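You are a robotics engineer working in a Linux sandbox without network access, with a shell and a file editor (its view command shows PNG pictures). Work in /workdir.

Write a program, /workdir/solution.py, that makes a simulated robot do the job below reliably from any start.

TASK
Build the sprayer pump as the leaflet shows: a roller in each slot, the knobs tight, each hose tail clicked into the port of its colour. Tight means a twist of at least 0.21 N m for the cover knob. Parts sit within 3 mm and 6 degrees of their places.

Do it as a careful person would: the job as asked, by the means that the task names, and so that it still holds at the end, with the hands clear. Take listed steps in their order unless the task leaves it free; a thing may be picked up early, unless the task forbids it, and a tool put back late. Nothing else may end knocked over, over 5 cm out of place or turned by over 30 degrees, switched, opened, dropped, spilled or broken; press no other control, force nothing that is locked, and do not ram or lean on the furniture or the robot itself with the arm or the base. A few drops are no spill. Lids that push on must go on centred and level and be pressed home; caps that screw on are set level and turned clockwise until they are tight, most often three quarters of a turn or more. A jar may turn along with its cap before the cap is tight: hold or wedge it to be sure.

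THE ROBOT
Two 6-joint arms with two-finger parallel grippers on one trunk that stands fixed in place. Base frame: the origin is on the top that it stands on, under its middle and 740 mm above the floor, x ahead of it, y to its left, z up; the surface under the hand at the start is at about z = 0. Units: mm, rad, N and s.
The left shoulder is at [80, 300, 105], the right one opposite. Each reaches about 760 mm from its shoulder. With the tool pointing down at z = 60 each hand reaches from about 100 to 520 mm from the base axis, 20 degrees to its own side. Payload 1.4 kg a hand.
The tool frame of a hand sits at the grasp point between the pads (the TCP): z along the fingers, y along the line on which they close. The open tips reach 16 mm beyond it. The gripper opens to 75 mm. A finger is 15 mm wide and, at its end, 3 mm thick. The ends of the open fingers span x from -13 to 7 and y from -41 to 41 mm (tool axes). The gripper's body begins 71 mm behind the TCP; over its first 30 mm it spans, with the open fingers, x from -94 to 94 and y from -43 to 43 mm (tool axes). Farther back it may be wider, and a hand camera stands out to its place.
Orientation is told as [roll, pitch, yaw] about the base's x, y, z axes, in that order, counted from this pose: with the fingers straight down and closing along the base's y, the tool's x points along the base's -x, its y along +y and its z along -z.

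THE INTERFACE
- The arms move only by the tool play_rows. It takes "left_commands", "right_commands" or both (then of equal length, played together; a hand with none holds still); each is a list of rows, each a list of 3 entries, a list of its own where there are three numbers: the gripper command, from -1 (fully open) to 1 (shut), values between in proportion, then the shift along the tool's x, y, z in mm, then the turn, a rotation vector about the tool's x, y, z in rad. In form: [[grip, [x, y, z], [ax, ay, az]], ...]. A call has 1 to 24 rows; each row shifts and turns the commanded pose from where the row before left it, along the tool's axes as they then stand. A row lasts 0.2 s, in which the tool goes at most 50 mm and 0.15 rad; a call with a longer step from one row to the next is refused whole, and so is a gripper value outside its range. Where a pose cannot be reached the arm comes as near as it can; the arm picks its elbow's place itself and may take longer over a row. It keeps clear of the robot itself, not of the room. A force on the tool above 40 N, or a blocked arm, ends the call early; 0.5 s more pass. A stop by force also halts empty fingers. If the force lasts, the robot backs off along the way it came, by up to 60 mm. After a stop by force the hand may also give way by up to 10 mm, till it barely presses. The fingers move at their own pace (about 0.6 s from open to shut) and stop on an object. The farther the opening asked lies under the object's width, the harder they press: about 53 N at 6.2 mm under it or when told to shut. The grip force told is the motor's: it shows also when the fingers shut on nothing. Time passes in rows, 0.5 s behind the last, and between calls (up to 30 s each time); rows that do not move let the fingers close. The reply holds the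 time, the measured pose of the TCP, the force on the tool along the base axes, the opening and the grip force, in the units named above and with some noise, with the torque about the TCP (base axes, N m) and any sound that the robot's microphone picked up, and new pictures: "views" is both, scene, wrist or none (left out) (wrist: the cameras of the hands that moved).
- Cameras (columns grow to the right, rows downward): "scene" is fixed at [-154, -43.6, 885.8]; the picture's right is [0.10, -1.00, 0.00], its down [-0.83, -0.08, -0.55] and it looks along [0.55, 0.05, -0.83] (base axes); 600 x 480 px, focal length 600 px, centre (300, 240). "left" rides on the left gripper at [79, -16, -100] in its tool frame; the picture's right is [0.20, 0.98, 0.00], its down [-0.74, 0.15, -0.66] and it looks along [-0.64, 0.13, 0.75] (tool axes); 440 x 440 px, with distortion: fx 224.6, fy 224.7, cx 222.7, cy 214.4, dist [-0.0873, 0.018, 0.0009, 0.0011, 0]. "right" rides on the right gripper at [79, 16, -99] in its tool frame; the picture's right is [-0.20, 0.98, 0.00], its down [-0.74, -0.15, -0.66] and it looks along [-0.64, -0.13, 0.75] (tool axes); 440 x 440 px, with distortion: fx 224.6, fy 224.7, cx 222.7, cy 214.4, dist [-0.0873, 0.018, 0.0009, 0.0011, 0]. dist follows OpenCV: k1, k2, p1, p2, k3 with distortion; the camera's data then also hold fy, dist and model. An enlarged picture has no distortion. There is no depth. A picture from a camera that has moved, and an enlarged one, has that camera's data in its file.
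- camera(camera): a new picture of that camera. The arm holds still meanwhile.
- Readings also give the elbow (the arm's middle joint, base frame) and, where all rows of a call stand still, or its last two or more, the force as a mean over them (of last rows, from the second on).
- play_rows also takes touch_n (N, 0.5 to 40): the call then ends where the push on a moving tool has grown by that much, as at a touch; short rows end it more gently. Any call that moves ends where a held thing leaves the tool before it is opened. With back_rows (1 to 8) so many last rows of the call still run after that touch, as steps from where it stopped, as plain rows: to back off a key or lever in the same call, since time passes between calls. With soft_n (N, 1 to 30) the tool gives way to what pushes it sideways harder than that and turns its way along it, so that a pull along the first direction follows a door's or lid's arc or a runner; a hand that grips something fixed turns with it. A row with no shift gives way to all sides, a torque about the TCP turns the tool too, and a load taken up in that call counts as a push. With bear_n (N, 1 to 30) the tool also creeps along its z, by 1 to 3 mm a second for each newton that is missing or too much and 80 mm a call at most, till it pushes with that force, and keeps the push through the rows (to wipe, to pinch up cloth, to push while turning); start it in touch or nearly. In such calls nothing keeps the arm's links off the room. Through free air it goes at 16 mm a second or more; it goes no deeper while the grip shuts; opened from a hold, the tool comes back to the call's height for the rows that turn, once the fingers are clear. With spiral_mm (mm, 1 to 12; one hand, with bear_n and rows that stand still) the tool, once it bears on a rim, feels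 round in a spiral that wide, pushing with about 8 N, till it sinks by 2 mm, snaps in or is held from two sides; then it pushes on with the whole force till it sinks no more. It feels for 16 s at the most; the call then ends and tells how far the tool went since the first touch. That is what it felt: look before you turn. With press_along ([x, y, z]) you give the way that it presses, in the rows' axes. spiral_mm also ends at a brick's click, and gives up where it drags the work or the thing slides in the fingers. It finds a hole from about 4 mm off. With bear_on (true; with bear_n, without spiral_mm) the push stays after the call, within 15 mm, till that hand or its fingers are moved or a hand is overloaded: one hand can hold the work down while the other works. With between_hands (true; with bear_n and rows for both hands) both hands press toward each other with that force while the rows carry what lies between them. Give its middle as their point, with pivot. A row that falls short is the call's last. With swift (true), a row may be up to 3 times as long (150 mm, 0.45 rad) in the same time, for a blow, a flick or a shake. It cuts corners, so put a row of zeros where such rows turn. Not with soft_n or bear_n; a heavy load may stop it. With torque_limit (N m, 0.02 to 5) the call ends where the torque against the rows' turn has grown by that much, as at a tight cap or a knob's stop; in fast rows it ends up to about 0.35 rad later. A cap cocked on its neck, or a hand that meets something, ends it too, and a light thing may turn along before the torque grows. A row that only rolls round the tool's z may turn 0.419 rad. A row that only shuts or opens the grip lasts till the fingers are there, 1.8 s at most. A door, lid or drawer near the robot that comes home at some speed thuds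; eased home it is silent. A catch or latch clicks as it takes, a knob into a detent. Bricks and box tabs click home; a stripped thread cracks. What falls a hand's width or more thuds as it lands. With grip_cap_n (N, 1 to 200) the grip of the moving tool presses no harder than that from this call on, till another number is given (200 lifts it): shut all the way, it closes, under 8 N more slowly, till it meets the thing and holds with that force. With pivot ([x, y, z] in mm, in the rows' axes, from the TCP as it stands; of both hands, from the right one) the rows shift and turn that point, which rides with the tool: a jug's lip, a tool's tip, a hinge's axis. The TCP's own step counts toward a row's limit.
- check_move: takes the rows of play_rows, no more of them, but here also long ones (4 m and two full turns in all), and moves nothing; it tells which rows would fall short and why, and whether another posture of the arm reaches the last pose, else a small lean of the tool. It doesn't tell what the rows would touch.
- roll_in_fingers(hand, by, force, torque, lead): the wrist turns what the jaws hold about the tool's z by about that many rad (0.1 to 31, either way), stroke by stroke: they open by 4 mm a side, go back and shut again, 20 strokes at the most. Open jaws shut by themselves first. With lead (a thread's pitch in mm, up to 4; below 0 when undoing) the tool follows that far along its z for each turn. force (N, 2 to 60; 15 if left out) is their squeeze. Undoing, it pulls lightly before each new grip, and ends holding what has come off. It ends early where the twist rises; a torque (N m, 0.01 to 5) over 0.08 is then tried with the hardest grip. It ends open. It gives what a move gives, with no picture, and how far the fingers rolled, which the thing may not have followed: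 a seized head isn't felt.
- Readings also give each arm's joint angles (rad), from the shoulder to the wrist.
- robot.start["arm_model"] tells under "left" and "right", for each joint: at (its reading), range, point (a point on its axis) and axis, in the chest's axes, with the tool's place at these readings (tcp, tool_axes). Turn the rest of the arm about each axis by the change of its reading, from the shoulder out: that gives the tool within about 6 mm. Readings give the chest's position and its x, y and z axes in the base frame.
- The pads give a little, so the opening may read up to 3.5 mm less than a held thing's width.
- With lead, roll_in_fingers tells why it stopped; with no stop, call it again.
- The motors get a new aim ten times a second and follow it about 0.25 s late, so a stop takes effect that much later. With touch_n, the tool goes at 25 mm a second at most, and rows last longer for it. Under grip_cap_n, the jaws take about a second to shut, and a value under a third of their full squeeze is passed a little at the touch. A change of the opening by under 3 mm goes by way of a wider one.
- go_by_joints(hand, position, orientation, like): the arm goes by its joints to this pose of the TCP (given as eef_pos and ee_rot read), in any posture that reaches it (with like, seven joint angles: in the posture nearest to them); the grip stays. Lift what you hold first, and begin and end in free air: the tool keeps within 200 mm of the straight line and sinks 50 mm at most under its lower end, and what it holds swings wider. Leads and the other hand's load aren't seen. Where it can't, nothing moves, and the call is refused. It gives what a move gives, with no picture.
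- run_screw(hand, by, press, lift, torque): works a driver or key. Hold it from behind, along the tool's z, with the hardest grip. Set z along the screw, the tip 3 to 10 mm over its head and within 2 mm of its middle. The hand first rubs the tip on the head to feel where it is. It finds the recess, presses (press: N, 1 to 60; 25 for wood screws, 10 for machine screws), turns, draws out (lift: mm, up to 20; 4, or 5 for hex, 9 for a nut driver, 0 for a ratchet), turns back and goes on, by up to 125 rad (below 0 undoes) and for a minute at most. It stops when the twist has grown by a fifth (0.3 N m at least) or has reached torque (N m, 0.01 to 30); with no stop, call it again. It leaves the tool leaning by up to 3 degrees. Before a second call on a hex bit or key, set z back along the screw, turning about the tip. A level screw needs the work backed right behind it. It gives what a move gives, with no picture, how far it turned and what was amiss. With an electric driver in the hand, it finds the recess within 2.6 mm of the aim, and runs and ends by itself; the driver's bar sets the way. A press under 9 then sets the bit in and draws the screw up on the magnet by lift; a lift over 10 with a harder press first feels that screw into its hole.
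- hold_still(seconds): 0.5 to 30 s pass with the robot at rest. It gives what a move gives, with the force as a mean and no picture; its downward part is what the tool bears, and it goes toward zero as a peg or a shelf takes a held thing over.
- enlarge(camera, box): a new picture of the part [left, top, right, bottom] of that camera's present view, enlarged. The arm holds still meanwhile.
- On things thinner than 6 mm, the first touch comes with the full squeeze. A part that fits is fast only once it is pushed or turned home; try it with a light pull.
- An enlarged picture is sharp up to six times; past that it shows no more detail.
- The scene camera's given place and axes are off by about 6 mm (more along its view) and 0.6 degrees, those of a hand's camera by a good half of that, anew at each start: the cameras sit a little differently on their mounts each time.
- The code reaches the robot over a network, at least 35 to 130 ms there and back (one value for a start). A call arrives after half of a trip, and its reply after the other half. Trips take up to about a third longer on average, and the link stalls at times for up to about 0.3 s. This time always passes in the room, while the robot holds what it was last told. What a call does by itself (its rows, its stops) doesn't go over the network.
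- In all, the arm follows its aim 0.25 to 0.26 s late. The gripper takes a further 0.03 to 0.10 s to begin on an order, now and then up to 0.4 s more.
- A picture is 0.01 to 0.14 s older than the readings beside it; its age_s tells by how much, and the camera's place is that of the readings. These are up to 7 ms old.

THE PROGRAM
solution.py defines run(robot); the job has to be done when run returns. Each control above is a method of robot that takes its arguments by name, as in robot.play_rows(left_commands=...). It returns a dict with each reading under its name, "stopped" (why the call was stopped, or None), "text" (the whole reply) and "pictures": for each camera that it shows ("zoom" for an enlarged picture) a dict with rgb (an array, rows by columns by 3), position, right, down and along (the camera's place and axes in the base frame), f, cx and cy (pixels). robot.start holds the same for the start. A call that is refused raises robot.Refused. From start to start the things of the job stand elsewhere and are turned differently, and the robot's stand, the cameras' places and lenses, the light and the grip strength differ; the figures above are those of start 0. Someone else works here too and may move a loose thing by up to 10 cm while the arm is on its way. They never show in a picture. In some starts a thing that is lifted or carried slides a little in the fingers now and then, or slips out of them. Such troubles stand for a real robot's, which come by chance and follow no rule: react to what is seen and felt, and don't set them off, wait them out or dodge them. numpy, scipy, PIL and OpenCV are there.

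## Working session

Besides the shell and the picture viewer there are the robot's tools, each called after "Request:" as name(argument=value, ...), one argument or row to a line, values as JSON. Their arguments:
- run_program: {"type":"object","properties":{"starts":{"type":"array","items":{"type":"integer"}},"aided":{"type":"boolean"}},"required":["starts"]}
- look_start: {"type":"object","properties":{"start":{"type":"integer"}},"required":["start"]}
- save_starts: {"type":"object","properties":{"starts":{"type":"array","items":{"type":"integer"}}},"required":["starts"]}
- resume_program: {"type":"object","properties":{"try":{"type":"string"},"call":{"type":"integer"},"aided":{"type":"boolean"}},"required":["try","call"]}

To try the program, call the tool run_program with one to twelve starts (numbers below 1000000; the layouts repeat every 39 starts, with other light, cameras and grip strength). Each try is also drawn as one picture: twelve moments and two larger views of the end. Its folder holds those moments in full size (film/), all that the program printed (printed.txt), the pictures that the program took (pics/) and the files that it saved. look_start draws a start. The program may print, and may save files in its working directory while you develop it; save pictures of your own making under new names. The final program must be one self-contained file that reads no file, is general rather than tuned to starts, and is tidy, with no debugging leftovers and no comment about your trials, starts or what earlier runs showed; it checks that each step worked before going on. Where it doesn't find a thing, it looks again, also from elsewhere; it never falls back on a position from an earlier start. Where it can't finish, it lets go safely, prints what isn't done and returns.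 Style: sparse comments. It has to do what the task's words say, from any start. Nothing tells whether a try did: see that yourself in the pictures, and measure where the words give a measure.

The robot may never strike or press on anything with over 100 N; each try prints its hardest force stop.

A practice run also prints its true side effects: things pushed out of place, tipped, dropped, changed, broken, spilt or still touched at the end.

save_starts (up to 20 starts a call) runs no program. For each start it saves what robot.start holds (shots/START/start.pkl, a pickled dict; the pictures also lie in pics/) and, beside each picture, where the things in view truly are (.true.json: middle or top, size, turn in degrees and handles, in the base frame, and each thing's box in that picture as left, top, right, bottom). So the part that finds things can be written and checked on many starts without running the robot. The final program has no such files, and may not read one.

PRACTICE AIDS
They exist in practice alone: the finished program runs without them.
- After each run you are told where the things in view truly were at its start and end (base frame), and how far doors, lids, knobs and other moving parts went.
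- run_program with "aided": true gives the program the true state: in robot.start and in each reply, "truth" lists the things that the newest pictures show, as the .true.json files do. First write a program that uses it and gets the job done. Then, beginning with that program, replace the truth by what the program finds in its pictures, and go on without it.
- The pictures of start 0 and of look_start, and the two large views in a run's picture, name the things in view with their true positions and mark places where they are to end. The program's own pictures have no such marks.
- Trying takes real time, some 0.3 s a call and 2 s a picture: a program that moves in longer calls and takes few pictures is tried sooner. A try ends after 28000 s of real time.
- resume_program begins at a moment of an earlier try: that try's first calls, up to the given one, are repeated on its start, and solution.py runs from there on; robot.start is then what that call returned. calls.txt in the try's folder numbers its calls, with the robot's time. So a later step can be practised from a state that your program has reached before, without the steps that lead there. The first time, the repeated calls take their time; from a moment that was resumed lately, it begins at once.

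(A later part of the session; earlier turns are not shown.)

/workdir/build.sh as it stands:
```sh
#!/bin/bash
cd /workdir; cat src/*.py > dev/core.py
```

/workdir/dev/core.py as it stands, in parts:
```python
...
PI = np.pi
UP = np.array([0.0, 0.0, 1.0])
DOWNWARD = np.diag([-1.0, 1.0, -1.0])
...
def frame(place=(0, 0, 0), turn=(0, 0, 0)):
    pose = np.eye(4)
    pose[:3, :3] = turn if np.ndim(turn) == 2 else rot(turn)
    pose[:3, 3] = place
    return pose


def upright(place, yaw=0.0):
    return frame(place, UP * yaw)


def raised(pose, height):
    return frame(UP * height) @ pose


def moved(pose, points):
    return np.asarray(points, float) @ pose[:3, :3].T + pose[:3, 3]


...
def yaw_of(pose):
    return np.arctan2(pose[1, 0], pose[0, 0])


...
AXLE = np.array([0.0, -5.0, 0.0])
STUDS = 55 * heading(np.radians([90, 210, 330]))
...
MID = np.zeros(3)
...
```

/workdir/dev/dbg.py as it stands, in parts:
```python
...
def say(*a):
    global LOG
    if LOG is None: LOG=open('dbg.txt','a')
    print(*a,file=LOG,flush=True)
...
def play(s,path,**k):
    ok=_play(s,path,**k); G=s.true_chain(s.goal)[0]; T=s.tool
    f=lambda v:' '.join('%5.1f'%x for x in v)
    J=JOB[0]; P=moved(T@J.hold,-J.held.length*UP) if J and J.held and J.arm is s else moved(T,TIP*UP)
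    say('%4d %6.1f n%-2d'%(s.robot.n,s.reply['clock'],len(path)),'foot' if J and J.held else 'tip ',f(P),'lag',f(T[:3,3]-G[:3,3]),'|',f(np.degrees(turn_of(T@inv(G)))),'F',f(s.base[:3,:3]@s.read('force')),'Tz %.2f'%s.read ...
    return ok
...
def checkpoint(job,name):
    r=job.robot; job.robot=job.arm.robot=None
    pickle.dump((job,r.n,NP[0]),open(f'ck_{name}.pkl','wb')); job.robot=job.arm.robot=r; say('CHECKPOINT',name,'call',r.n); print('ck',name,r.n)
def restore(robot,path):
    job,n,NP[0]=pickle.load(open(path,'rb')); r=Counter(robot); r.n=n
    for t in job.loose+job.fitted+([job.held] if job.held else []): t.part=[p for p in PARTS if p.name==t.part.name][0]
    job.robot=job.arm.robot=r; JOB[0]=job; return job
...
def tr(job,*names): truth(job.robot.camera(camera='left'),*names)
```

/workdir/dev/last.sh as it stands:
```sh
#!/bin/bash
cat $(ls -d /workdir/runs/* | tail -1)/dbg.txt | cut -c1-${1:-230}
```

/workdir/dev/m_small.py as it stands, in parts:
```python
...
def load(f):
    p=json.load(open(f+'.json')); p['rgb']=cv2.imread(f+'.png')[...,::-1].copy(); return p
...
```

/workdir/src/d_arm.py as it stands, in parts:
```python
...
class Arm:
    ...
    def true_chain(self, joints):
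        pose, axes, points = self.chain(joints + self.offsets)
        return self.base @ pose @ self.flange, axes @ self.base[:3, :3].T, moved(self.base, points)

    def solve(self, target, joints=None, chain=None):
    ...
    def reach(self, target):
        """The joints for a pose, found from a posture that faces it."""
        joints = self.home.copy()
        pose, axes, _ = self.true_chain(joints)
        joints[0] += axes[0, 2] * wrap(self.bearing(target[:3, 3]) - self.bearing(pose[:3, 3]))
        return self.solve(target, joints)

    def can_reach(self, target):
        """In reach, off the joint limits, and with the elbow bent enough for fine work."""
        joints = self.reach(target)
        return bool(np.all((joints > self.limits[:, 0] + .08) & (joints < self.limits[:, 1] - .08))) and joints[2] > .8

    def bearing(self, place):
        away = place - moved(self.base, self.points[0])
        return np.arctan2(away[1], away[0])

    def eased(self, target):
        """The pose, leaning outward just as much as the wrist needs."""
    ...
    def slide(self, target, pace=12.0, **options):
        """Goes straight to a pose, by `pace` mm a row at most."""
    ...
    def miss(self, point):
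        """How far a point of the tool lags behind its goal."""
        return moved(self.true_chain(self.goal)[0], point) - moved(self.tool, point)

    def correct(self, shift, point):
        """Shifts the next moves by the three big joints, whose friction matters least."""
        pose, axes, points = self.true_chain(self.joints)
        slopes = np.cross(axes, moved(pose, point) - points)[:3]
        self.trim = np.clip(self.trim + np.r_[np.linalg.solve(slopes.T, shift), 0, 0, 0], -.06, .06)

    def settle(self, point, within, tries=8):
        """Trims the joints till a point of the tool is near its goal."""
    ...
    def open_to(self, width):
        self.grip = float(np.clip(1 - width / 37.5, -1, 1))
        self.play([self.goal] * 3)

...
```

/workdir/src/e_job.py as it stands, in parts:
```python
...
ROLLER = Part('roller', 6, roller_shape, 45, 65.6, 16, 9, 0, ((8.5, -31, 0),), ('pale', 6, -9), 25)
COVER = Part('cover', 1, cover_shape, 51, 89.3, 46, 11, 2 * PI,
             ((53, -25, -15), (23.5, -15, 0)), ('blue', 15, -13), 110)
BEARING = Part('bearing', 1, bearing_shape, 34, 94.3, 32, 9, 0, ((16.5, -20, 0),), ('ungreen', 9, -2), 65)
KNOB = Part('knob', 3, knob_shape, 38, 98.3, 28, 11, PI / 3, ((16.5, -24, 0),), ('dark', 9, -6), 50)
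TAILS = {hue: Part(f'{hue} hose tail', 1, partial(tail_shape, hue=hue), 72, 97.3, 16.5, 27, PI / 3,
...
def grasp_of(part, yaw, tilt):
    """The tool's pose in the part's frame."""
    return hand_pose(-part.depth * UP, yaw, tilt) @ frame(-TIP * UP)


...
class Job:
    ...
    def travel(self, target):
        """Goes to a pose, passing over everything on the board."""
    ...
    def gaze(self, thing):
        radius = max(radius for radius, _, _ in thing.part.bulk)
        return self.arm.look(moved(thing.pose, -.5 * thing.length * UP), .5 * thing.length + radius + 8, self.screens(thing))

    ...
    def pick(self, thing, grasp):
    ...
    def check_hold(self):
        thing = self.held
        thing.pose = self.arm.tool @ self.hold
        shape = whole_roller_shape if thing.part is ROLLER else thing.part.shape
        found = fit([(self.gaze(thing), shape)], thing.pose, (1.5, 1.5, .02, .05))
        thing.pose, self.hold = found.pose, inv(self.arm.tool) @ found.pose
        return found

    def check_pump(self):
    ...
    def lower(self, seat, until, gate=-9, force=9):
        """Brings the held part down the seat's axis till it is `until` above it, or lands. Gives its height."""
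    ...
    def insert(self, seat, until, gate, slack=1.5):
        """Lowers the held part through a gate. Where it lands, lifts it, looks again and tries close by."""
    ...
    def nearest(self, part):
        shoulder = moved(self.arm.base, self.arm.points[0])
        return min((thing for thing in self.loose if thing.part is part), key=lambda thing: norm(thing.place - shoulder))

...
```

```bash
cd /workdir && dev/last.sh 400 | grep -v " tip " | cut -c1-150 | sed -n '18,200p' | awk 'NR<30 || NR>48'
```

```text
 287  332.6 n1  foot -12.0  17.9  73.2 lag   0.6  -0.1   0.7 |  -0.5   0.0  -0.0 F  -0.2   0.7   3.2 Tz 0.02 s0 1.0 w 14.4 53.3  
 288  333.3 n1  foot -12.0  17.9  73.1 lag   0.6  -0.1   0.9 |  -0.5   0.0  -0.0 F  -0.4  -0.2   1.7 Tz 0.02 s0 1.0 w 14.4 52.6  
 289  334.1 n1  foot -11.4  16.8  71.8 lag   1.1  -1.2   0.2 |  -0.8   0.0  -0.1 F  -0.4   2.5   2.6 Tz 0.02 s0 -0.6 w 14.4 53.2  
 290  334.8 n1  foot -11.9  18.0  70.9 lag   0.6   0.1  -0.2 |  -0.8  -0.0  -0.0 F   1.3 -11.1  -3.4 Tz 0.04 s0 -1.0 w 14.4 53.0  
 291  335.6 n1  foot -12.6  18.2  69.9 lag  -0.1   0.4   0.7 |  -0.9  -0.0   0.1 F   1.0  -4.1   0.1 Tz 0.06 s0 -0.2 w 14.4 52.2  
 292  336.3 n1  foot -12.0  18.8  68.9 lag   0.5   0.9   0.7 |  -0.8  -0.0  -0.1 F   0.3  -1.0   1.8 Tz 0.05 s0 -1.0 w 14.4 52.7  
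 293  337.1 n1  foot -12.5  19.0  67.0 lag  -0.0   1.1  -0.6 |  -0.8  -0.1   0.0 F   0.7   5.8   1.8 Tz 0.05 s0 -1.0 w 14.4 52.7  
 294  337.8 n1  foot -12.3  18.8  66.5 lag   0.2   0.9  -0.5 |  -0.8  -0.1   0.0 F   0.5   9.3   8.0 Tz 0.07 s0 -1.0 w 14.4 52.7  
 295  338.6 n1  foot -12.8  18.8  66.6 lag  -0.4   0.9  -1.3 |  -0.8  -0.1   0.0 F   0.8   4.7   3.4 Tz 0.08 s0 -1.0 w 14.4 53.4  
 296  339.3 n1  foot -12.5  18.9  66.7 lag  -0.0   1.0  -1.0 |  -0.7   0.0   0.0 F   0.3   3.4   3.2 Tz 0.08 s0 -1.0 w 14.4 53.5  
 297  340.1 n1  foot -12.6  18.7  66.4 lag  -0.2   0.7  -1.0 |  -0.6  -0.1   0.0 F  -1.2  10.5   6.6 Tz 0.07 s0 -1.0 w 14.4 53.0  
 298  341.2 n3  foot -12.7  21.0  76.7 lag  -0.2   2.4  -1.7 |   0.2   0.0  -0.0 F   0.8 -10.4  -4.7 Tz 0.07 s0 -1.0 w 14.4 52.5  
 299  342.0 n1  foot -12.5  20.1  77.0 lag   0.0   1.7   1.6 |  -0.0  -0.0   0.0 F  -0.3  -0.6   2.2 Tz 0.08 s0 -0.6 w 14.4 53.4  
  fit v71 whole_roller (-12.17 20.35 107.80 yaw -30.0 lean -0.08 0.25) d [0.19 0.33 -0.21 | -0.16 -0.14 -0.00] share 1.00 n 24
  hold (tool frame) top [-0.47  0.15  7.76] foot [ 3.04  0.17 38.56] vs plan [0.20 -0.50 -0.76 | 0.27 0.26 -0.19]
  fit v72 pump (0.31 0.22 0.19 yaw -0.0 lean -0.02 -0.02) d [0.13 0.18 -0.27 | 0.06 0.01 -0.03] share 0.77 n 206
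 302  343.0 n1  foot -12.1  15.3  70.9 lag   0.1  -2.2  -2.2 |  -1.5  -0.2   0.0 F  -0.1  10.6   3.1 Tz 0.05 s0 -1.0 w 14.4 53.2  
 303  343.8 n1  foot -12.1  17.5  70.2 lag   0.1  -0.3  -0.8 |  -1.1  -0.2   0.1 F  -1.0   1.8   0.7 Tz 0.00 s0 0.2 w 14.4 52.8  
 304  344.5 n1  foot -12.1  18.6  69.0 lag   0.2   0.7  -2.1 |  -0.9  -0.2   0.1 F  -0.5   9.0   3.7 Tz 0.01 s0 -0.6 w 14.4 52.8  
 305  345.2 n1  foot -12.5  18.2  66.6 lag  -0.2   0.3  -2.5 |  -1.0  -0.2   0.1 F  -0.4   7.8   1.9 Tz -0.01 s0 -0.6 w 14.4 52.7  
 306  346.0 n1  foot -12.7  17.3  64.8 lag  -0.4  -0.5  -2.0 |  -1.0  -0.0   0.1 F  -0.8   9.2   2.8 Tz 0.01 s0 -0.6 w 14.4 52.8  
 307  346.7 n1  foot -12.6  17.5  63.4 lag  -0.2  -0.4  -1.3 |  -1.1  -0.0   0.2 F  -1.1   6.6   3.5 Tz 0.01 s0 -0.6 w 14.4 53.5  
 308  347.5 n1  foot -12.2  17.5  63.3 lag   0.1  -0.3   0.5 |  -1.1  -0.0   0.1 F   0.2   2.7   2.0 Tz 0.00 s0 -0.6 w 14.4 53.2  
 309  348.2 n1  foot -12.6  17.6  61.5 lag  -0.4  -0.3   1.0 |  -1.1  -0.1   0.1 F  -0.3   1.3   2.7 Tz 0.00 s0 -0.6 w 14.4 52.9  
 310  349.0 n1  foot -12.9  18.2  56.1 lag  -0.6   0.3  -2.2 |  -1.0  -0.1   0.1 F  -0.1   8.2   3.2 Tz 0.05 s0 0.2 w 14.4 53.1  
 311  349.7 n1  foot -12.6  18.6  53.7 lag  -0.3   0.7  -2.6 |  -1.0  -0.1  -0.0 F  -1.8   7.8   2.6 Tz 0.07 s0 0.2 w 14.4 53.4  
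 312  350.4 n1  foot -12.5  18.6  52.3 lag  -0.2   0.7  -1.9 |  -1.0  -0.1  -0.0 F  -1.9   7.8   2.2 Tz 0.06 s0 0.2 w 14.4 53.1  
 313  351.2 n1  foot -12.7  18.9  48.5 lag  -0.4   1.0  -3.4 |  -1.0  -0.1  -0.0 F  -0.6   5.9   0.1 Tz 0.09 s0 0.2 w 14.4 52.6  
 314  351.9 n1  foot -13.0  18.6  45.8 lag  -0.7   0.8  -3.9 |  -1.0  -0.1   0.0 F  -1.0  11.8   2.9 Tz 0.02 s0 1.0 w 14.4 52.7  
 352  390.5 n1  foot  13.9  16.9  69.5 lag   0.8   0.8  -1.8 |  -0.2  -0.2  -0.2 F  -0.3   2.3   0.3 Tz 0.03 s0 1.0 w 14.2 53.7  
 353  391.3 n1  foot  13.6  17.1  68.7 lag   0.5   1.1  -2.6 |  -0.2  -0.2  -0.2 F  -0.5   5.2   2.2 Tz 0.02 s0 1.0 w 14.2 52.6  
 354  392.0 n1  foot  13.3  17.0  68.3 lag   0.2   0.9  -3.0 |  -0.3  -0.1  -0.1 F  -0.6   6.6   2.4 Tz 0.07 s0 -0.2 w 14.2 53.0  
 355  392.8 n1  foot  13.0  15.7  66.6 lag  -0.1  -0.2  -4.7 |  -0.5  -0.1  -0.1 F   0.1   8.6   2.8 Tz 0.00 s0 -0.2 w 14.2 52.8  
 356  393.5 n1  foot  13.6  16.4  65.2 lag   0.6   0.4  -3.7 |  -0.3  -0.1  -0.2 F  -0.2   5.8   2.7 Tz 0.02 s0 0.6 w 14.2 53.0  
 357  394.3 n1  foot  12.9  16.1  63.2 lag  -0.1   0.1  -3.2 |  -0.4  -0.2  -0.1 F  -0.2   9.3   2.5 Tz 0.05 s0 -0.2 w 14.2 52.8  
 358  395.0 n1  foot  13.0  16.2  60.4 lag  -0.1   0.2  -3.6 |  -0.4  -0.2  -0.1 F  -0.3   9.1   2.8 Tz 0.04 s0 -0.2 w 14.2 52.8  
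 359  395.8 n1  foot  12.9  16.0  57.6 lag  -0.2   0.0  -4.0 |  -0.4  -0.2  -0.1 F  -0.6   9.1   1.8 Tz 0.05 s0 -0.2 w 14.2 53.0  
 360  396.5 n1  foot  13.3  16.1  55.0 lag   0.2   0.1  -4.1 |  -0.4  -0.2  -0.1 F  -0.4   8.2   3.0 Tz 0.04 s0 -0.2 w 14.2 52.4  
 361  397.3 n1  foot  12.6  16.5  54.1 lag  -0.4   0.5  -2.6 |  -0.3  -0.1  -0.1 F  -0.3   7.1   3.3 Tz 0.05 s0 -0.2 w 14.2 53.3  
 362  398.0 n1  foot  13.0  16.6  51.5 lag  -0.0   0.5  -2.9 |  -0.3  -0.1  -0.2 F  -0.1   5.3   2.6 Tz 0.05 s0 -1.0 w 14.2 53.3  
 363  398.8 n1  foot  13.0  15.8  48.8 lag  -0.1  -0.1  -3.2 |  -0.4  -0.2  -0.1 F  -0.9   6.4   1.7 Tz 0.05 s0 -0.2 w 14.2 52.9  
 364  399.5 n1  foot  13.1  16.5  47.5 lag   0.1   0.5  -2.5 |  -0.4  -0.1  -0.2 F  -0.4   5.1   2.5 Tz 0.05 s0 -1.0 w 14.2 53.0  
 365  400.3 n1  foot  13.3  17.4  46.4 lag   0.1   0.9  -1.2 |   0.1  -0.1  -0.1 F   0.5  -8.9  -3.1 Tz 0.07 s0 0.6 w 14.2 53.3  
 366  402.5 n3  foot  12.7  17.9  46.5 lag  -0.4   1.3  -1.0 |   0.2  -0.0   0.0 F   0.3  -0.9   1.0 Tz 0.01 s0 0.6 w 24.4 0.0  
   T rotor [ 0.  -5.1 70. ] yaw -1.0 tilt 0 [24.0, 116.0]
   T roller [12.7 17.5 50. ] yaw 291.0 tilt 0 [34.0, 65.0]
   T roller [-14.1  21.8  50. ] yaw -30.0 tilt 0 [34.0, 65.0]
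   T roller [-24.7  -5.8  50. ] yaw 37.0 tilt 0 [34.0, 65.0]
   T roller [24.7 -5.8 50. ] yaw 262.0 tilt 0 [34.0, 65.0]
   T roller [ 12.7 -27.7  50. ] yaw 218.0 tilt 0 [34.0, 65.0]
   T roller [-13.4 -27.   50. ] yaw 79.0 tilt 0 [34.0, 65.0]
CHECKPOINT rollers call 368
PLAN cover (204.58 44.70 51.00 yaw 0.0 lean 0.00 0.00) -> (0.00 -5.00 89.30 yaw 0.0 lean 0.00 0.00) tilt 0.24 swing 0.11 -0.35 room 11.8 cpu 1.7
  fit v80 cover (204.65 44.35 51.67 yaw -0.0 lean -0.05 -0.28) d [0.07 -0.35 0.67 | 0.28 -0.05 -0.08] share 0.93 n 216
  fit v80 cover (204.66 44.47 51.60 yaw 5.5 lean -0.59 -0.13) d [-0.81 -0.15 0.60 | 0.07 -0.60 -0.23] share 0.64 n 148
  fit v81 cover (204.59 43.79 52.69 yaw -0.1 lean -0.09 -0.36) d [-0.06 -0.56 1.02 | 0.36 -0.08 -0.01] share 0.90 n 197
  fit v81 cover (204.63 43.90 52.67 yaw 5.8 lean -0.52 -0.20) d [-0.07 -0.45 1.00 | 0.14 -0.53 0.11] share 0.64 n 139
  fit v82 cover (204.26 44.26 52.26 yaw 0.1 lean -0.06 -0.47) d [-0.33 0.47 -0.42 | 0.47 -0.06 0.20] share 0.88 n 181
  fit v82 cover (204.32 44.38 52.19 yaw 5.8 lean -0.46 -0.42) d [-0.22 0.61 -0.50 | 0.37 -0.50 0.17] share 0.59 n 122
 381  418.5 n3  foot 206.0  50.0  52.1 lag   1.8   3.9   2.0 |   1.3  -0.6  -0.0 F  -4.4 -12.4  -6.0 Tz -0.04 s0 -1.0 w 45.1 52.7  
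  fit v83 cover (206.29 48.14 77.02 yaw 0.1 lean -0.58 -1.69) d [0.43 -1.24 -0.06 | 0.26 -0.14 -0.12] share 0.89 n 176
  hold (tool frame) top [-1.48 -0.06  4.88] foot [ 4.28  0.04 29.21] vs plan [-0.25 -1.18 0.15 | 0.48 0.11 0.08]
 383  422.6 n17 foot   1.8  -6.1 133.8 lag   1.6  -0.9  -3.2 |  -0.5   0.5   0.8 F  -0.1  10.8   3.6 Tz 0.08 s0 -1.0 w 45.1 52.4  
 384  423.4 n1  foot   1.2  -4.0 136.7 lag   0.9   1.0  -0.3 |   0.1   0.1   0.3 F   1.2  -2.7  -6.3 Tz 0.10 s0 -1.0 w 45.1 53.3  
 385  424.3 n2  foot   1.2  -9.9 125.9 lag   0.8  -4.4  -1.0 |  -0.9  -0.1   0.1 F  -0.5  10.4   2.0 Tz 0.06 s0 -1.0 w 45.1 53.4  
  fit v84 cover (1.57 -9.26 151.00 yaw 0.0 lean -0.11 0.87) d [0.44 0.20 0.08 | 0.05 0.10 -0.06] share 0.89 n 175
  hold (tool frame) top [-1.47 -0.11  4.85] foot [ 4.29  0.05 29.18] vs plan [-0.21 -1.21 0.18 | 0.50 0.25 0.06]
  fit v85 pump (-0.42 0.39 1.02 yaw 0.1 lean -0.07 -0.23) d [-0.98 0.35 0.31 | 0.21 0.05 0.08] share 0.74 n 96
 388  425.4 n1  foot   0.4  -7.5 125.5 lag   0.9  -2.2   0.7 |  -0.7   0.1   0.0 F   0.4   3.0  -0.2 Tz 0.07 s0 -1.0 w 45.1 53.8  
 389  426.2 n1  foot   0.2  -5.0 123.6 lag   0.7   0.0   1.4 |  -0.3   0.1  -0.1 F   0.0   2.7   0.3 Tz 0.09 s0 -1.0 w 45.1 52.8  
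 390  426.9 n1  foot  -0.6  -5.1 120.4 lag  -0.1  -0.0   0.6 |  -0.5   0.1   0.0 F   0.6   4.8   1.0 Tz 0.08 s0 -1.0 w 45.1 52.7  
 391  427.7 n1  foot  -0.7  -3.8 118.9 lag  -0.2   1.2   1.6 |  -0.3   0.1  -0.1 F  -0.3   1.4   0.8 Tz 0.05 s0 -1.0 w 45.1 53.0  
 392  428.5 n1  foot  -1.2  -4.6 117.6 lag  -0.6   0.5   0.3 |  -0.5   0.1   0.0 F  -0.0   8.3   2.2 Tz 0.09 s0 -1.0 w 45.1 53.0  
 393  429.3 n1  foot  -1.1  -4.7 116.8 lag  -0.6   0.4  -0.5 |  -0.5   0.0   0.0 F  -0.3   8.2   0.8 Tz 0.08 s0 -1.0 w 45.1 53.1  
 394  430.0 n1  foot  -1.3  -4.2 116.1 lag  -0.8   0.8   1.3 |  -0.4   0.1  -0.0 F  -0.3   7.0   1.4 Tz 0.05 s0 0.6 w 45.1 53.1  
 395  430.8 n1  foot  -1.0  -5.0 111.5 lag  -0.5   0.2  -0.8 |  -0.7   0.1  -0.1 F  -1.6  10.8   1.5 Tz 0.06 s0 1.0 w 45.1 53.0  
 396  431.5 n1  foot  -0.5  -5.4 108.1 lag   0.1  -0.2  -1.9 |  -0.7   0.1  -0.2 F  -0.9  10.6   1.4 Tz 0.01 s0 1.0 w 45.1 52.9  
 397  432.3 n1  foot  -0.6  -4.6 107.2 lag  -0.1   0.5  -0.4 |  -0.6   0.0  -0.2 F  -1.2   9.3   2.0 Tz 0.02 s0 1.0 w 45.1 53.0  
 398  433.0 n1  foot  -0.5  -5.5 104.0 lag   0.0  -0.3  -1.3 |  -0.7   0.1  -0.2 F  -1.6  10.6   1.7 Tz 0.07 s0 0.2 w 45.1 53.0  
 399  433.8 n1  foot  -1.2  -4.4 102.3 lag  -0.7   0.7  -0.7 |  -0.5   0.0  -0.2 F  -0.7   7.8   1.5 Tz 0.07 s0 0.2 w 45.1 53.2  
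 400  434.5 n1  foot  -0.8  -5.4  99.3 lag  -0.3  -0.2  -1.3 |  -0.7   0.1  -0.2 F  -0.2  10.5   0.4 Tz 0.03 s0 1.0 w 45.1 53.2  
 401  435.3 n1  foot  -0.7  -4.9  96.2 lag  -0.2   0.3  -1.9 |  -0.6   0.0  -0.2 F  -0.2  10.0   1.0 Tz 0.04 s0 1.0 w 45.1 52.8  
  fit v86 cover (-0.59 -4.57 121.35 yaw -0.0 lean -0.08 0.57) d [0.11 0.16 0.12 | -0.23 -0.04 0.07] share 0.88 n 174
  hold (tool frame) top [-1.49 -0.12  4.81] foot [ 4.37  0.   29.12] vs plan [-0.20 -1.20 0.22 | 0.26 0.22 0.10]
  fit v87 pump (-0.01 0.18 0.75 yaw 0.0 lean -0.04 -0.15) d [0.41 -0.21 -0.27 | -0.08 0.04 -0.09] share 0.66 n 79
 404  436.3 n1  foot  -0.1  -5.1  95.4 lag  -0.1   0.3  -0.5 |  -0.7  -0.0  -0.1 F  -1.8   9.0   0.8 Tz 0.09 s0 1.0 w 45.1 53.3  
 405  437.1 n1  foot   0.6  -4.5  93.6 lag   0.6   0.8  -0.1 |  -0.7  -0.0  -0.2 F  -2.2   5.8   0.8 Tz 0.02 s0 1.0 w 45.1 52.9  
 406  437.8 n1  foot  -0.0  -4.3  91.8 lag   0.0   1.0   0.5 |  -0.6  -0.1  -0.1 F   0.0   6.6   1.1 Tz 0.05 s0 1.0 w 45.1 52.4  
 407  438.5 n1  foot   0.3  -5.3  87.8 lag   0.3   0.1  -1.3 |  -0.7  -0.0  -0.2 F  -0.7   9.2   0.1 Tz 0.05 s0 0.2 w 45.1 52.7  
 408  439.3 n1  foot   0.5  -4.9  85.9 lag   0.5   0.5  -0.7 |  -0.7  -0.0  -0.2 F  -1.0   9.1   1.0 Tz 0.05 s0 0.2 w 45.1 52.8  
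 409  440.0 n1  foot   0.0  -4.4  84.3 lag   0.1   0.9  -0.1 |  -0.7  -0.0  -0.2 F  -0.6   4.3  -0.9 Tz 0.05 s0 0.2 w 45.1 52.8  
 410  440.8 n1  foot   0.2  -5.2  81.3 lag   0.2   0.1  -0.6 |  -0.7  -0.0  -0.2 F  -0.2   9.2   0.7 Tz 0.04 s0 0.2 w 45.1 52.7  
 411  441.5 n1  foot   0.2  -5.0  79.6 lag   0.2   0.3   0.0 |  -0.7  -0.0  -0.2 F  -0.3   7.2  -0.0 Tz 0.06 s0 -0.2 w 45.1 52.8  
 412  442.3 n1  foot  -0.3  -5.9  76.0 lag  -0.2  -0.5  -1.0 |  -0.8   0.0  -0.2 F  -1.3  10.0   0.1 Tz 0.08 s0 -0.2 w 45.1 52.8  
 413  443.0 n1  foot  -0.5  -4.9  74.0 lag  -0.4   0.4  -0.6 |  -0.7   0.1  -0.1 F  -0.5   6.8   0.6 Tz 0.07 s0 -0.2 w 45.1 52.8  
 414  443.8 n1  foot  -0.3  -4.9  72.4 lag  -0.2   0.4   0.2 |  -0.5   0.0  -0.1 F   0.0   4.8  -0.2 Tz 0.06 s0 1.0 w 45.1 52.9  
 415  444.5 n1  foot  -0.1  -4.7  70.0 lag  -0.1   0.5   0.3 |  -0.5   0.0  -0.2 F  -1.2   5.6   0.6 Tz 0.06 s0 0.2 w 45.1 53.3  
 416  445.3 n1  foot  -0.5  -4.7  67.7 lag  -0.5   0.6   0.3 |  -0.5   0.0  -0.1 F   0.2   6.0   0.5 Tz 0.07 s0 0.2 w 45.1 53.5  
 417  446.0 n1  foot  -0.0  -4.8  66.7 lag   0.0   0.4   1.7 |  -0.4   0.0  -0.2 F  -0.9   6.6   4.4 Tz 0.11 s0 0.2 w 45.1 53.2  
 418  446.8 n1  foot   0.1  -4.8  66.5 lag   0.2   0.3   2.9 |  -0.3   0.1  -0.2 F  -0.7   6.6   6.3 Tz 0.07 s0 0.2 w 45.1 53.2  
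 419  447.5 n1  foot  -0.3  -4.9  66.2 lag  -0.2   0.2   3.6 |  -0.2   0.1  -0.2 F  -1.2   6.2   8.4 Tz 0.11 s0 1.0 w 45.1 52.9  
 420  448.3 n1  foot  -0.1  -4.9  66.0 lag  -0.1   0.2   3.7 |  -0.2   0.1  -0.2 F  -0.1   1.0   5.1 Tz 0.08 s0 0.2 w 45.1 53.1  
 421  449.0 n1  foot  -0.1  -5.0  65.9 lag   0.0   0.2   4.9 |  -0.2   0.1  -0.2 F  -1.1   5.4   8.7 Tz 0.04 s0 1.0 w 45.1 53.1  
 422  449.8 n1  foot  -0.1  -5.0  65.9 lag   0.0   0.1   5.2 |  -0.2   0.1  -0.2 F  -0.9   4.2  10.0 Tz 0.02 s0 1.0 w 45.1 53.0  
 423  450.5 n1  foot  -0.1  -5.0  65.9 lag   0.0   0.1   5.2 |  -0.2   0.1  -0.2 F  -1.2   4.6   9.3 Tz 0.07 s0 1.0 w 45.1 53.2  
 424  451.3 n1  foot  -0.0  -4.0  67.1 lag   0.1   0.9   1.2 |   0.1   0.0  -0.0 F   0.4  -9.8  -6.0 Tz 0.05 s0 1.0 w 45.1 53.5  
 425  453.5 n3  foot  -0.1  -4.5  67.0 lag  -0.1   0.5   1.1 |  -0.0  -0.0   0.1 F  -0.5  -0.1   0.5 Tz -0.01 s0 1.0 w 54.3 0.1  
   T pump cover [ 0.7  8.3 79. ] yaw 0.0 tilt 0 [66.0, 91.0]
   T cover knob [149.9 -80.   26. ] yaw 0.0 tilt 0 [14.0, 38.0]
   T cover knob [211.4 -80.8  26. ] yaw 0.0 tilt 0 [14.0, 38.0]
   T cover knob [273.7 -80.8  26. ] yaw 0.0 tilt 0 [14.0, 38.0]
CHECKPOINT cover call 427
PLAN bearing (-60.68 -108.26 34.00 yaw 0.0 lean 0.00 0.00) -> (0.00 -5.00 99.80 yaw -7.5 lean 0.00 0.00) tilt 0.18 swing -0.05 0.05 room 1.5 cpu 3.3
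  fit v88 bearing (-60.93 -108.95 34.72 yaw 0.0 lean -0.10 -0.07) d [0.62 -0.69 0.72 | 0.07 -0.10 -0.00] share 0.95 n 110
  fit v89 bearing (-60.93 -109.39 35.28 yaw 0.2 lean -0.16 -0.02) d [0.01 -0.43 0.56 | 0.02 -0.16 0.18] share 0.97 n 112
  fit v90 bearing (-60.30 -109.66 34.87 yaw 0.4 lean -0.14 0.04) d [-0.12 0.48 -0.41 | -0.04 -0.14 0.25] share 0.96 n 111
 444  473.6 n3  foot -61.6 -106.0  32.6 lag  -1.4   3.1  -4.3 |   0.2   0.0   0.1 F  -1.3   0.9  -4.8 Tz 0.01 s0 1.0 w 30.0 52.6  
  fit v91 bearing (-62.35 -107.07 52.88 yaw 0.5 lean -0.14 -0.02) d [-0.78 -0.96 0.28 | -0.24 -0.22 -0.01] share 0.94 n 100
  hold (tool frame) top [-1.81 -0.01  5.69] foot [ 1.72  0.06 25.38] vs plan [0.02 -0.06 1.46 | 0.08 0.22 0.03]
 446  476.7 n12 foot   4.4  -3.5 140.4 lag   4.4   0.6   1.2 |   0.5  -0.3  -0.6 F   0.1  -7.0  -3.3 Tz -0.05 s0 1.0 w 30.0 53.5  
 447  477.4 n1  foot   2.3  -4.2 140.3 lag   2.2  -0.1   1.1 |   0.4  -0.3  -0.3 F   0.6  -3.9  -1.8 Tz -0.05 s0 -1.0 w 30.0 52.5  
 448  478.4 n2  foot   1.5  -5.2 130.7 lag   1.4  -0.3   1.7 |   0.4  -0.3  -0.2 F   0.1  -1.4   1.8 Tz -0.06 s0 -1.0 w 30.0 53.3  
  fit v92 bearing (1.49 -5.39 150.72 yaw -7.7 lean -0.27 -0.51) d [0.08 -0.02 0.01 | 0.00 0.05 0.01] share 0.95 n 101
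  hold (tool frame) top [-1.84  0.02  5.74] foot [ 1.68  0.1  25.43] vs plan [-0.02 -0.03 1.42 | 0.11 0.26 0.00]
  fit v93 pump (0.07 0.56 0.18 yaw -0.1 lean -0.06 -0.21) d [0.08 0.38 -0.56 | 0.06 -0.02 -0.11] share 0.85 n 123
 451  479.5 n1  foot   1.3  -6.7 128.4 lag   1.1  -1.9   1.6 |  -0.2  -0.3  -0.1 F  -0.3  -0.6   1.4 Tz -0.05 s0 -1.0 w 30.0 53.2  
 452  480.2 n1  foot   0.5  -6.2 125.2 lag   0.4  -1.2   0.8 |  -0.6  -0.2   0.1 F   1.4  -8.9  -5.1 Tz -0.02 s0 -1.0 w 30.0 53.1  
 453  481.0 n1  foot  -0.9  -5.7 122.0 lag  -1.0  -0.7   0.1 |  -0.6  -0.2   0.3 F   0.9   1.8   2.3 Tz -0.02 s0 -1.0 w 30.0 53.4  
 454  481.7 n1  foot  -0.8  -4.5 120.6 lag  -1.0   0.4   0.9 |  -0.4  -0.3   0.3 F   1.8  -0.2   1.3 Tz -0.05 s0 -1.0 w 30.0 53.0  
 455  482.5 n1  foot  -0.6  -5.5 118.5 lag  -0.7  -0.4  -1.2 |  -0.7  -0.3   0.2 F   0.9   5.1   3.1 Tz 0.00 s0 -1.0 w 30.0 53.4  
 456  483.2 n1  foot  -0.6  -5.3 118.3 lag  -0.7  -0.3  -1.5 |  -0.6  -0.3   0.2 F   0.3   4.4   2.6 Tz -0.06 s0 -1.0 w 30.0 53.0  
 457  484.0 n1  foot  -0.4  -4.9 118.4 lag  -0.5   0.1  -1.4 |  -0.6  -0.2   0.2 F   0.0  -2.9  -2.9 Tz -0.10 s0 0.6 w 30.0 53.3  
 458  484.7 n1  foot  -0.7  -4.9 116.6 lag  -0.8   0.1  -0.6 |  -0.6  -0.2   0.2 F  -1.7   2.6   2.3 Tz -0.06 s0 1.0 w 30.0 52.5  
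 459  485.5 n1  foot  -0.5  -4.7 115.1 lag  -0.6   0.3   0.0 |  -0.7  -0.4   0.3 F  -0.2   3.6   4.3 Tz -0.03 s0 1.0 w 30.0 52.8  
 460  486.3 n1  foot  -0.3  -4.8 110.5 lag  -0.5   0.3  -3.0 |  -1.0  -0.4   0.3 F  -1.1   8.0   2.5 Tz -0.05 s0 1.0 w 30.0 53.2  
 461  487.1 n1  foot  -0.0  -4.7 107.5 lag  -0.2   0.5  -3.9 |  -0.9  -0.4   0.3 F  -0.3  10.1   3.7 Tz -0.03 s0 1.0 w 30.0 53.4  
 462  487.8 n1  foot   0.1  -4.7 106.4 lag  -0.0   0.3  -3.3 |  -0.7  -0.4   0.2 F  -1.2   9.5   2.0 Tz -0.04 s0 1.0 w 30.0 52.9  
 463  488.6 n1  foot   0.2  -4.6 104.7 lag   0.1   0.3  -2.8 |  -0.5  -0.3   0.2 F  -1.3  10.3   3.2 Tz 0.00 s0 1.0 w 30.0 53.4  
 464  489.3 n1  foot   0.1  -4.7 102.7 lag  -0.0   0.3  -2.9 |  -0.5  -0.3   0.2 F  -1.2   8.9   2.4 Tz -0.02 s0 1.0 w 30.0 53.2  
 465  490.0 n1  foot  -0.0  -4.5 100.0 lag  -0.1   0.5  -3.5 |  -0.6  -0.3   0.3 F  -1.0   9.5   2.7 Tz -0.02 s0 -0.2 w 30.0 52.9  
  fit v94 bearing (-0.01 -4.58 119.87 yaw -7.3 lean -0.50 0.40) d [0.16 -0.19 -0.10 | -0.00 -0.10 -0.01] share 0.93 n 99
  hold (tool frame) top [-1.76  0.01  5.63] foot [ 1.78  0.05 25.31] vs plan [0.02 -0.12 1.52 | 0.07 0.15 0.02]
  fit v95 pump (0.11 -0.03 0.69 yaw -0.2 lean -0.11 -0.13) d [0.04 -0.58 0.51 | -0.08 -0.05 -0.07] share 0.83 n 126
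 468  491.0 n1  foot   0.6  -4.4  99.2 lag   0.5   1.0  -2.2 |  -0.5  -0.4   0.3 F   0.5  -6.9  -3.9 Tz -0.02 s0 0.2 w 30.0 53.1  
 469  491.8 n1  foot   0.0  -5.1  96.8 lag  -0.1   0.5  -2.1 |  -0.8  -0.3   0.3 F  -1.1   4.8   2.3 Tz 0.00 s0 0.2 w 30.0 52.4  
 470  492.5 n1  foot   0.3  -4.9  95.8 lag   0.2   0.6  -0.7 |  -0.6  -0.3   0.3 F  -0.9   5.2   2.3 Tz 0.00 s0 0.2 w 30.0 53.1  
 471  493.2 n1  foot  -0.1  -5.1  91.4 lag  -0.2   0.5  -2.7 |  -0.9  -0.3   0.3 F  -0.2   7.4   2.5 Tz 0.00 s0 0.2 w 30.0 53.5  
 472  494.0 n1  foot   0.2  -5.5  88.3 lag   0.1   0.1  -3.5 |  -0.9  -0.3   0.3 F  -1.1   9.1   2.1 Tz 0.00 s0 0.2 w 30.0 52.6  
 473  494.7 n1  foot  -0.0  -5.1  86.3 lag  -0.1   0.4  -3.1 |  -0.9  -0.3   0.3 F  -0.4   7.5   2.3 Tz 0.00 s0 1.0 w 30.0 52.8  
 474  495.5 n1  foot   0.1  -4.7  85.8 lag  -0.0   0.8  -1.3 |  -0.8  -0.3   0.3 F  -0.1   5.3   2.7 Tz -0.03 s0 1.0 w 30.0 53.4  
 475  496.2 n1  foot   0.1  -4.6  83.2 lag   0.0   0.9  -1.6 |  -0.8  -0.3   0.3 F  -0.2   5.8   2.3 Tz 0.01 s0 1.0 w 30.0 52.6  
 476  497.0 n1  foot  -0.4  -4.8  82.3 lag  -0.4   0.7  -0.1 |  -0.8  -0.3   0.4 F  -0.8   8.7   4.9 Tz 0.01 s0 -0.2 w 30.0 52.9  
 477  497.7 n1  foot  -0.7  -5.0  81.8 lag  -0.7   0.4   1.1 |  -0.5  -0.3   0.4 F   0.3   7.4   7.5 Tz 0.01 s0 -0.2 w 30.0 52.9  
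 478  498.5 n1  foot   0.1  -4.7  81.7 lag  -0.0   0.6   2.0 |  -0.2  -0.4   0.4 F   0.1   7.5   8.7 Tz 0.02 s0 -0.2 w 30.0 53.1  
 479  499.4 n1  foot  -0.0  -4.8  81.5 lag  -0.1   0.5   2.6 |  -0.2  -0.4   0.4 F   0.2   6.3   9.5 Tz 0.02 s0 -0.2 w 30.0 53.2  
 480  500.2 n1  foot  -0.2  -4.7  81.3 lag  -0.3   0.5   3.0 |  -0.1  -0.3   0.4 F  -0.5   4.9   9.7 Tz 0.00 s0 -0.2 w 30.0 53.1  
 481  500.9 n1  foot  -0.3  -5.0  80.6 lag  -0.4   0.1   2.8 |   0.1  -0.3   0.4 F   0.3   6.1  12.5 Tz -0.03 s0 0.2 w 30.0 52.5  
 482  501.7 n1  foot  -0.1  -4.7  81.3 lag   0.2   0.3   0.7 |   0.1   0.0  -0.0 F   1.9  -3.9   4.2 Tz -0.05 s0 -1.0 w 30.0 52.8  
 483  503.9 n3  foot  -0.4  -4.7  82.1 lag  -0.1   0.3   1.4 |   0.2  -0.0   0.1 F   1.1   0.1   0.2 Tz -0.01 s0 -0.2 w 40.0 0.0  
   T bearing [ 0.  -5.1 86. ] yaw -8.0 tilt 0 [76.0, 96.0]
CHECKPOINT bearing call 485
```

```bash
cd /workdir && sed -i 's/cover_shape, 51, 89.3/cover_shape, 51, 91.2/; s/bearing_shape, 34, 94.3/bearing_shape, 34, 96.2/; s/knob_shape, 38, 98.3/knob_shape, 38, 100.3/' src/e_job.py && ./build.sh && cat > dev/t12.py <<'E'
import sys; sys.path.insert(0,'/workdir/dev')
from dbg import *
job,n,_=pickle.load(open('/workdir/runs/020_start0/ck_bearing.pkl','rb')); arm=job.arm
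print(arm.limits)
for st in STUDS:
    b=arm.bearing(st); print('stud',st,'dist',norm((st-moved(arm.base,arm.points[0]))[:2]))
    for tilt in (0,.06,.12,.18,.24,.3):
        ok=[all(arm.can_reach(upright(st+z*UP)@grasp_of(KNOB,b+s,tilt)) for z in (100,110)) for s in np.radians(np.arange(-135,136,15))]
        print(tilt,''.join('#' if o else '.' for o in ok))
    for s in np.radians([-90,-60,-30,0,30,60,90]): print('   ',np.degrees(s).round(),arm.reach(upright(st+105*UP)@grasp_of(KNOB,b+s,0)))
E
python3 dev/t12.py
```

```text
[[-2.58  3.02]
 [-1.54  2.06]
 [ 0.03  3.05]
 [-1.54  1.54]
 [ 0.03  3.11]
 [-2.06  2.06]]
stud [ 0. 55.  0.] dist 452.58802738217736
0 ...................
0.06 ...................
0.12 ...................
0.18 ...................
0.24 ......#######......
0.3 .....#########.....
    -90.0 [ 0.81  0.81  0.73  1.6   1.58 -1.48]
    -60.0 [nan nan nan nan nan nan]
    -30.0 [nan nan nan nan nan nan]
    0.0 [nan nan nan nan nan nan]
    30.0 [nan nan nan nan nan nan]
    60.0 [nan nan nan nan nan nan]
    90.0 [0.61 0.82 0.73 1.59 1.58 1.46]
stud [-47.63 -27.5    0.  ] dist 377.6475838753638
0 ..#####.....######.
0.06 ..###############..
0.12 ..###############..
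0.18 ..###############..
0.24 ...#############...
0.3 ...#############...
    -90.0 [ 0.68  0.42  1.36  1.36  1.58 -1.46]
    -60.0 [ 0.66  0.52  1.22  1.4   1.58 -0.96]
    -30.0 [ 0.62  0.59  1.11  1.45  1.58 -0.48]
    0.0 [ 0.57  0.62  1.06  1.46  1.58 -0.01]
    30.0 [0.51 0.6  1.11 1.44 1.58 0.46]
    60.0 [0.47 0.52 1.22 1.4  1.58 0.94]
    90.0 [0.45 0.43 1.37 1.35 1.58 1.44]
stud [ 47.63 -27.5    0.  ] dist 369.1300430353511
0 ..#######.########.
0.06 ..###############..
0.12 ..###############..
0.18 ..###############..
0.24 ..###############..
0.3 ...#############...
    -90.0 [ 0.94  0.38  1.41  1.34  1.58 -1.46]
    -60.0 [ 0.92  0.48  1.28  1.38  1.58 -0.96]
    -30.0 [ 0.87  0.55  1.17  1.42  1.58 -0.48]
    0.0 [ 0.82  0.58  1.13  1.44  1.58 -0.01]
    30.0 [0.76 0.55 1.17 1.42 1.58 0.46]
    60.0 [0.72 0.48 1.28 1.38 1.58 0.94]
    90.0 [0.7  0.39 1.42 1.34 1.58 1.44]
```

```bash
cd /workdir && cat >> src/e_job.py <<'E'
    def twist(self, angle, **options):
        """Turns the held part about the vertical."""
        arm, start = self.arm, self.arm.true_chain(self.arm.goal)[0]
        axis, path = frame(moved(start, self.foot)), [arm.goal]
        for turn in np.linspace(0, angle, int(abs(angle) / .1) + 2)[1:]:
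            path.append(arm.solve(axis @ upright(MID, turn) @ inv(axis) @ start, path[-1]))
        return arm.play(path[1:], **options)

E
./build.sh
cat > solution.py <<'E'
import sys; sys.path.insert(0,'/workdir/dev')
from dbg import *
def run(robot):
    job=restore(robot,'/workdir/runs/020_start0/ck_bearing.pkl'); arm=job.arm
    job.fitted[-1].pose=upright(AXLE+96.2*UP); job.fitted[-2].pose=upright(AXLE+91.2*UP)
    knob=job.nearest(KNOB); st=STUDS[1]; b=arm.bearing(st)
    seat=upright(st+KNOB.seated*UP)
    g=grasp_of(KNOB,yaw_of(knob.pose)*0+np.round((arm.bearing(knob.place)-PI/6)/(PI/3))*PI/3+PI/6,.06); job.grasp=g
    gy=yaw_of(g@frame(MID,DOWNWARD)); seat=seat@upright(MID,b+PI/3-gy)
    job.pick(knob,g)
    job.travel(arm.eased(raised(job.pump@seat,32)@inv(job.hold))); arm.settle(job.foot,2.5)
    arm.slide(raised(job.pump@seat,22)@inv(job.hold),pace=5); job.check_hold(); job.check_pump()
    say(job.lower(seat,-2,8.7)); job.check_hold(); tr(job,'knob'); checkpoint(job,'landed')
    for k in range(3):
        for i in range(6):
            job.twist(-PI/9); arm.correct(.5*arm.miss(job.foot)*(1,1,0),job.foot)
        job.check_hold(); tr(job,'knob')
        arm.open_to(KNOB.width+12); job.twist(2*PI/3); arm.settle(job.foot,1.2); job.gaze(knob); arm.open_to(0)
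E
```

```text
(no output)
```

Request:
resume_program(
  try="020_start0",
  call=485,
  aided=true,
)

```text
start 0: the program ran to its end; ended at 598 s after 89 calls; force stops 0; side effects: none; picture: runs/021_start0/film.png
truly, at the start (base frame, mm): rotor middle [537.0, 134.0, 60.0], turned -135.0 degrees; roller middle [527.0, 258.0, 30.0], turned -135.0 degrees; roller middle [491.0, 223.0, 30.0], turned -135.0 degrees; roller middle [456.0, 187.0, 30.0], turned -135.0 degrees; roller middle [490.0, 295.0, 30.0], turned -135.0 degrees; roller middle [455.0, 260.0, 30.0], turned -135.0 degrees; roller middle [419.0, 224.0, 30.0], turned -135.0 degrees; pump cover middle [261.0, -140.0, 39.0], turned -135.0 degrees; bearing middle [329.0, 166.0, 24.0], turned -135.0 degrees; cover knob middle [202.0, -4.0, 26.0], turned -135.0 degrees; cover knob middle [158.0, -47.0, 26.0], turned -135.0 degrees; cover knob middle [114.0, -91.0, 26.0], turned -135.0 degrees; green hose tail middle [279.0, 117.0, 43.0], turned -135.0 degrees; red hose tail middle [237.0, 74.0, 43.0], turned -135.0 degrees; lid middle [315.0, -428.0, 173.0], turned -135.0 degrees; spray can middle [315.0, -428.0, 89.0], turned -135.0 degrees
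truly, at the end (base frame, mm): rotor middle [361.0, 49.0, 70.0], turned -134.0 degrees; pump cover middle [369.0, 38.0, 90.0], turned -135.0 degrees; bearing middle [360.0, 49.0, 114.0], turned 172.0 degrees; cover knob middle [422.0, 231.0, 32.0], turned 147.0 degrees; cover knob middle [158.0, -48.0, 26.0], turned -135.0 degrees; cover knob middle [114.0, -91.0, 26.0], turned -135.0 degrees; green hose tail middle [279.0, 117.0, 43.0], turned -135.0 degrees; red hose tail middle [237.0, 74.0, 43.0], turned -135.0 degrees; pump body middle [370.0, 40.0, 49.0], turned -135.0 degrees; sprayer pump board middle [357.0, 53.0, 15.0], turned -135.0 degrees; lid middle [315.0, -428.0, 173.0], turned -135.0 degrees; spray can middle [315.0, -428.0, 89.0], turned -135.0 degrees; ear defenders middle [159.0, -499.0, 41.0], turned -155.0 degrees; pump leaflet middle [557.0, -124.0, 133.0], turned -133.0 degrees
ck landed 523
```

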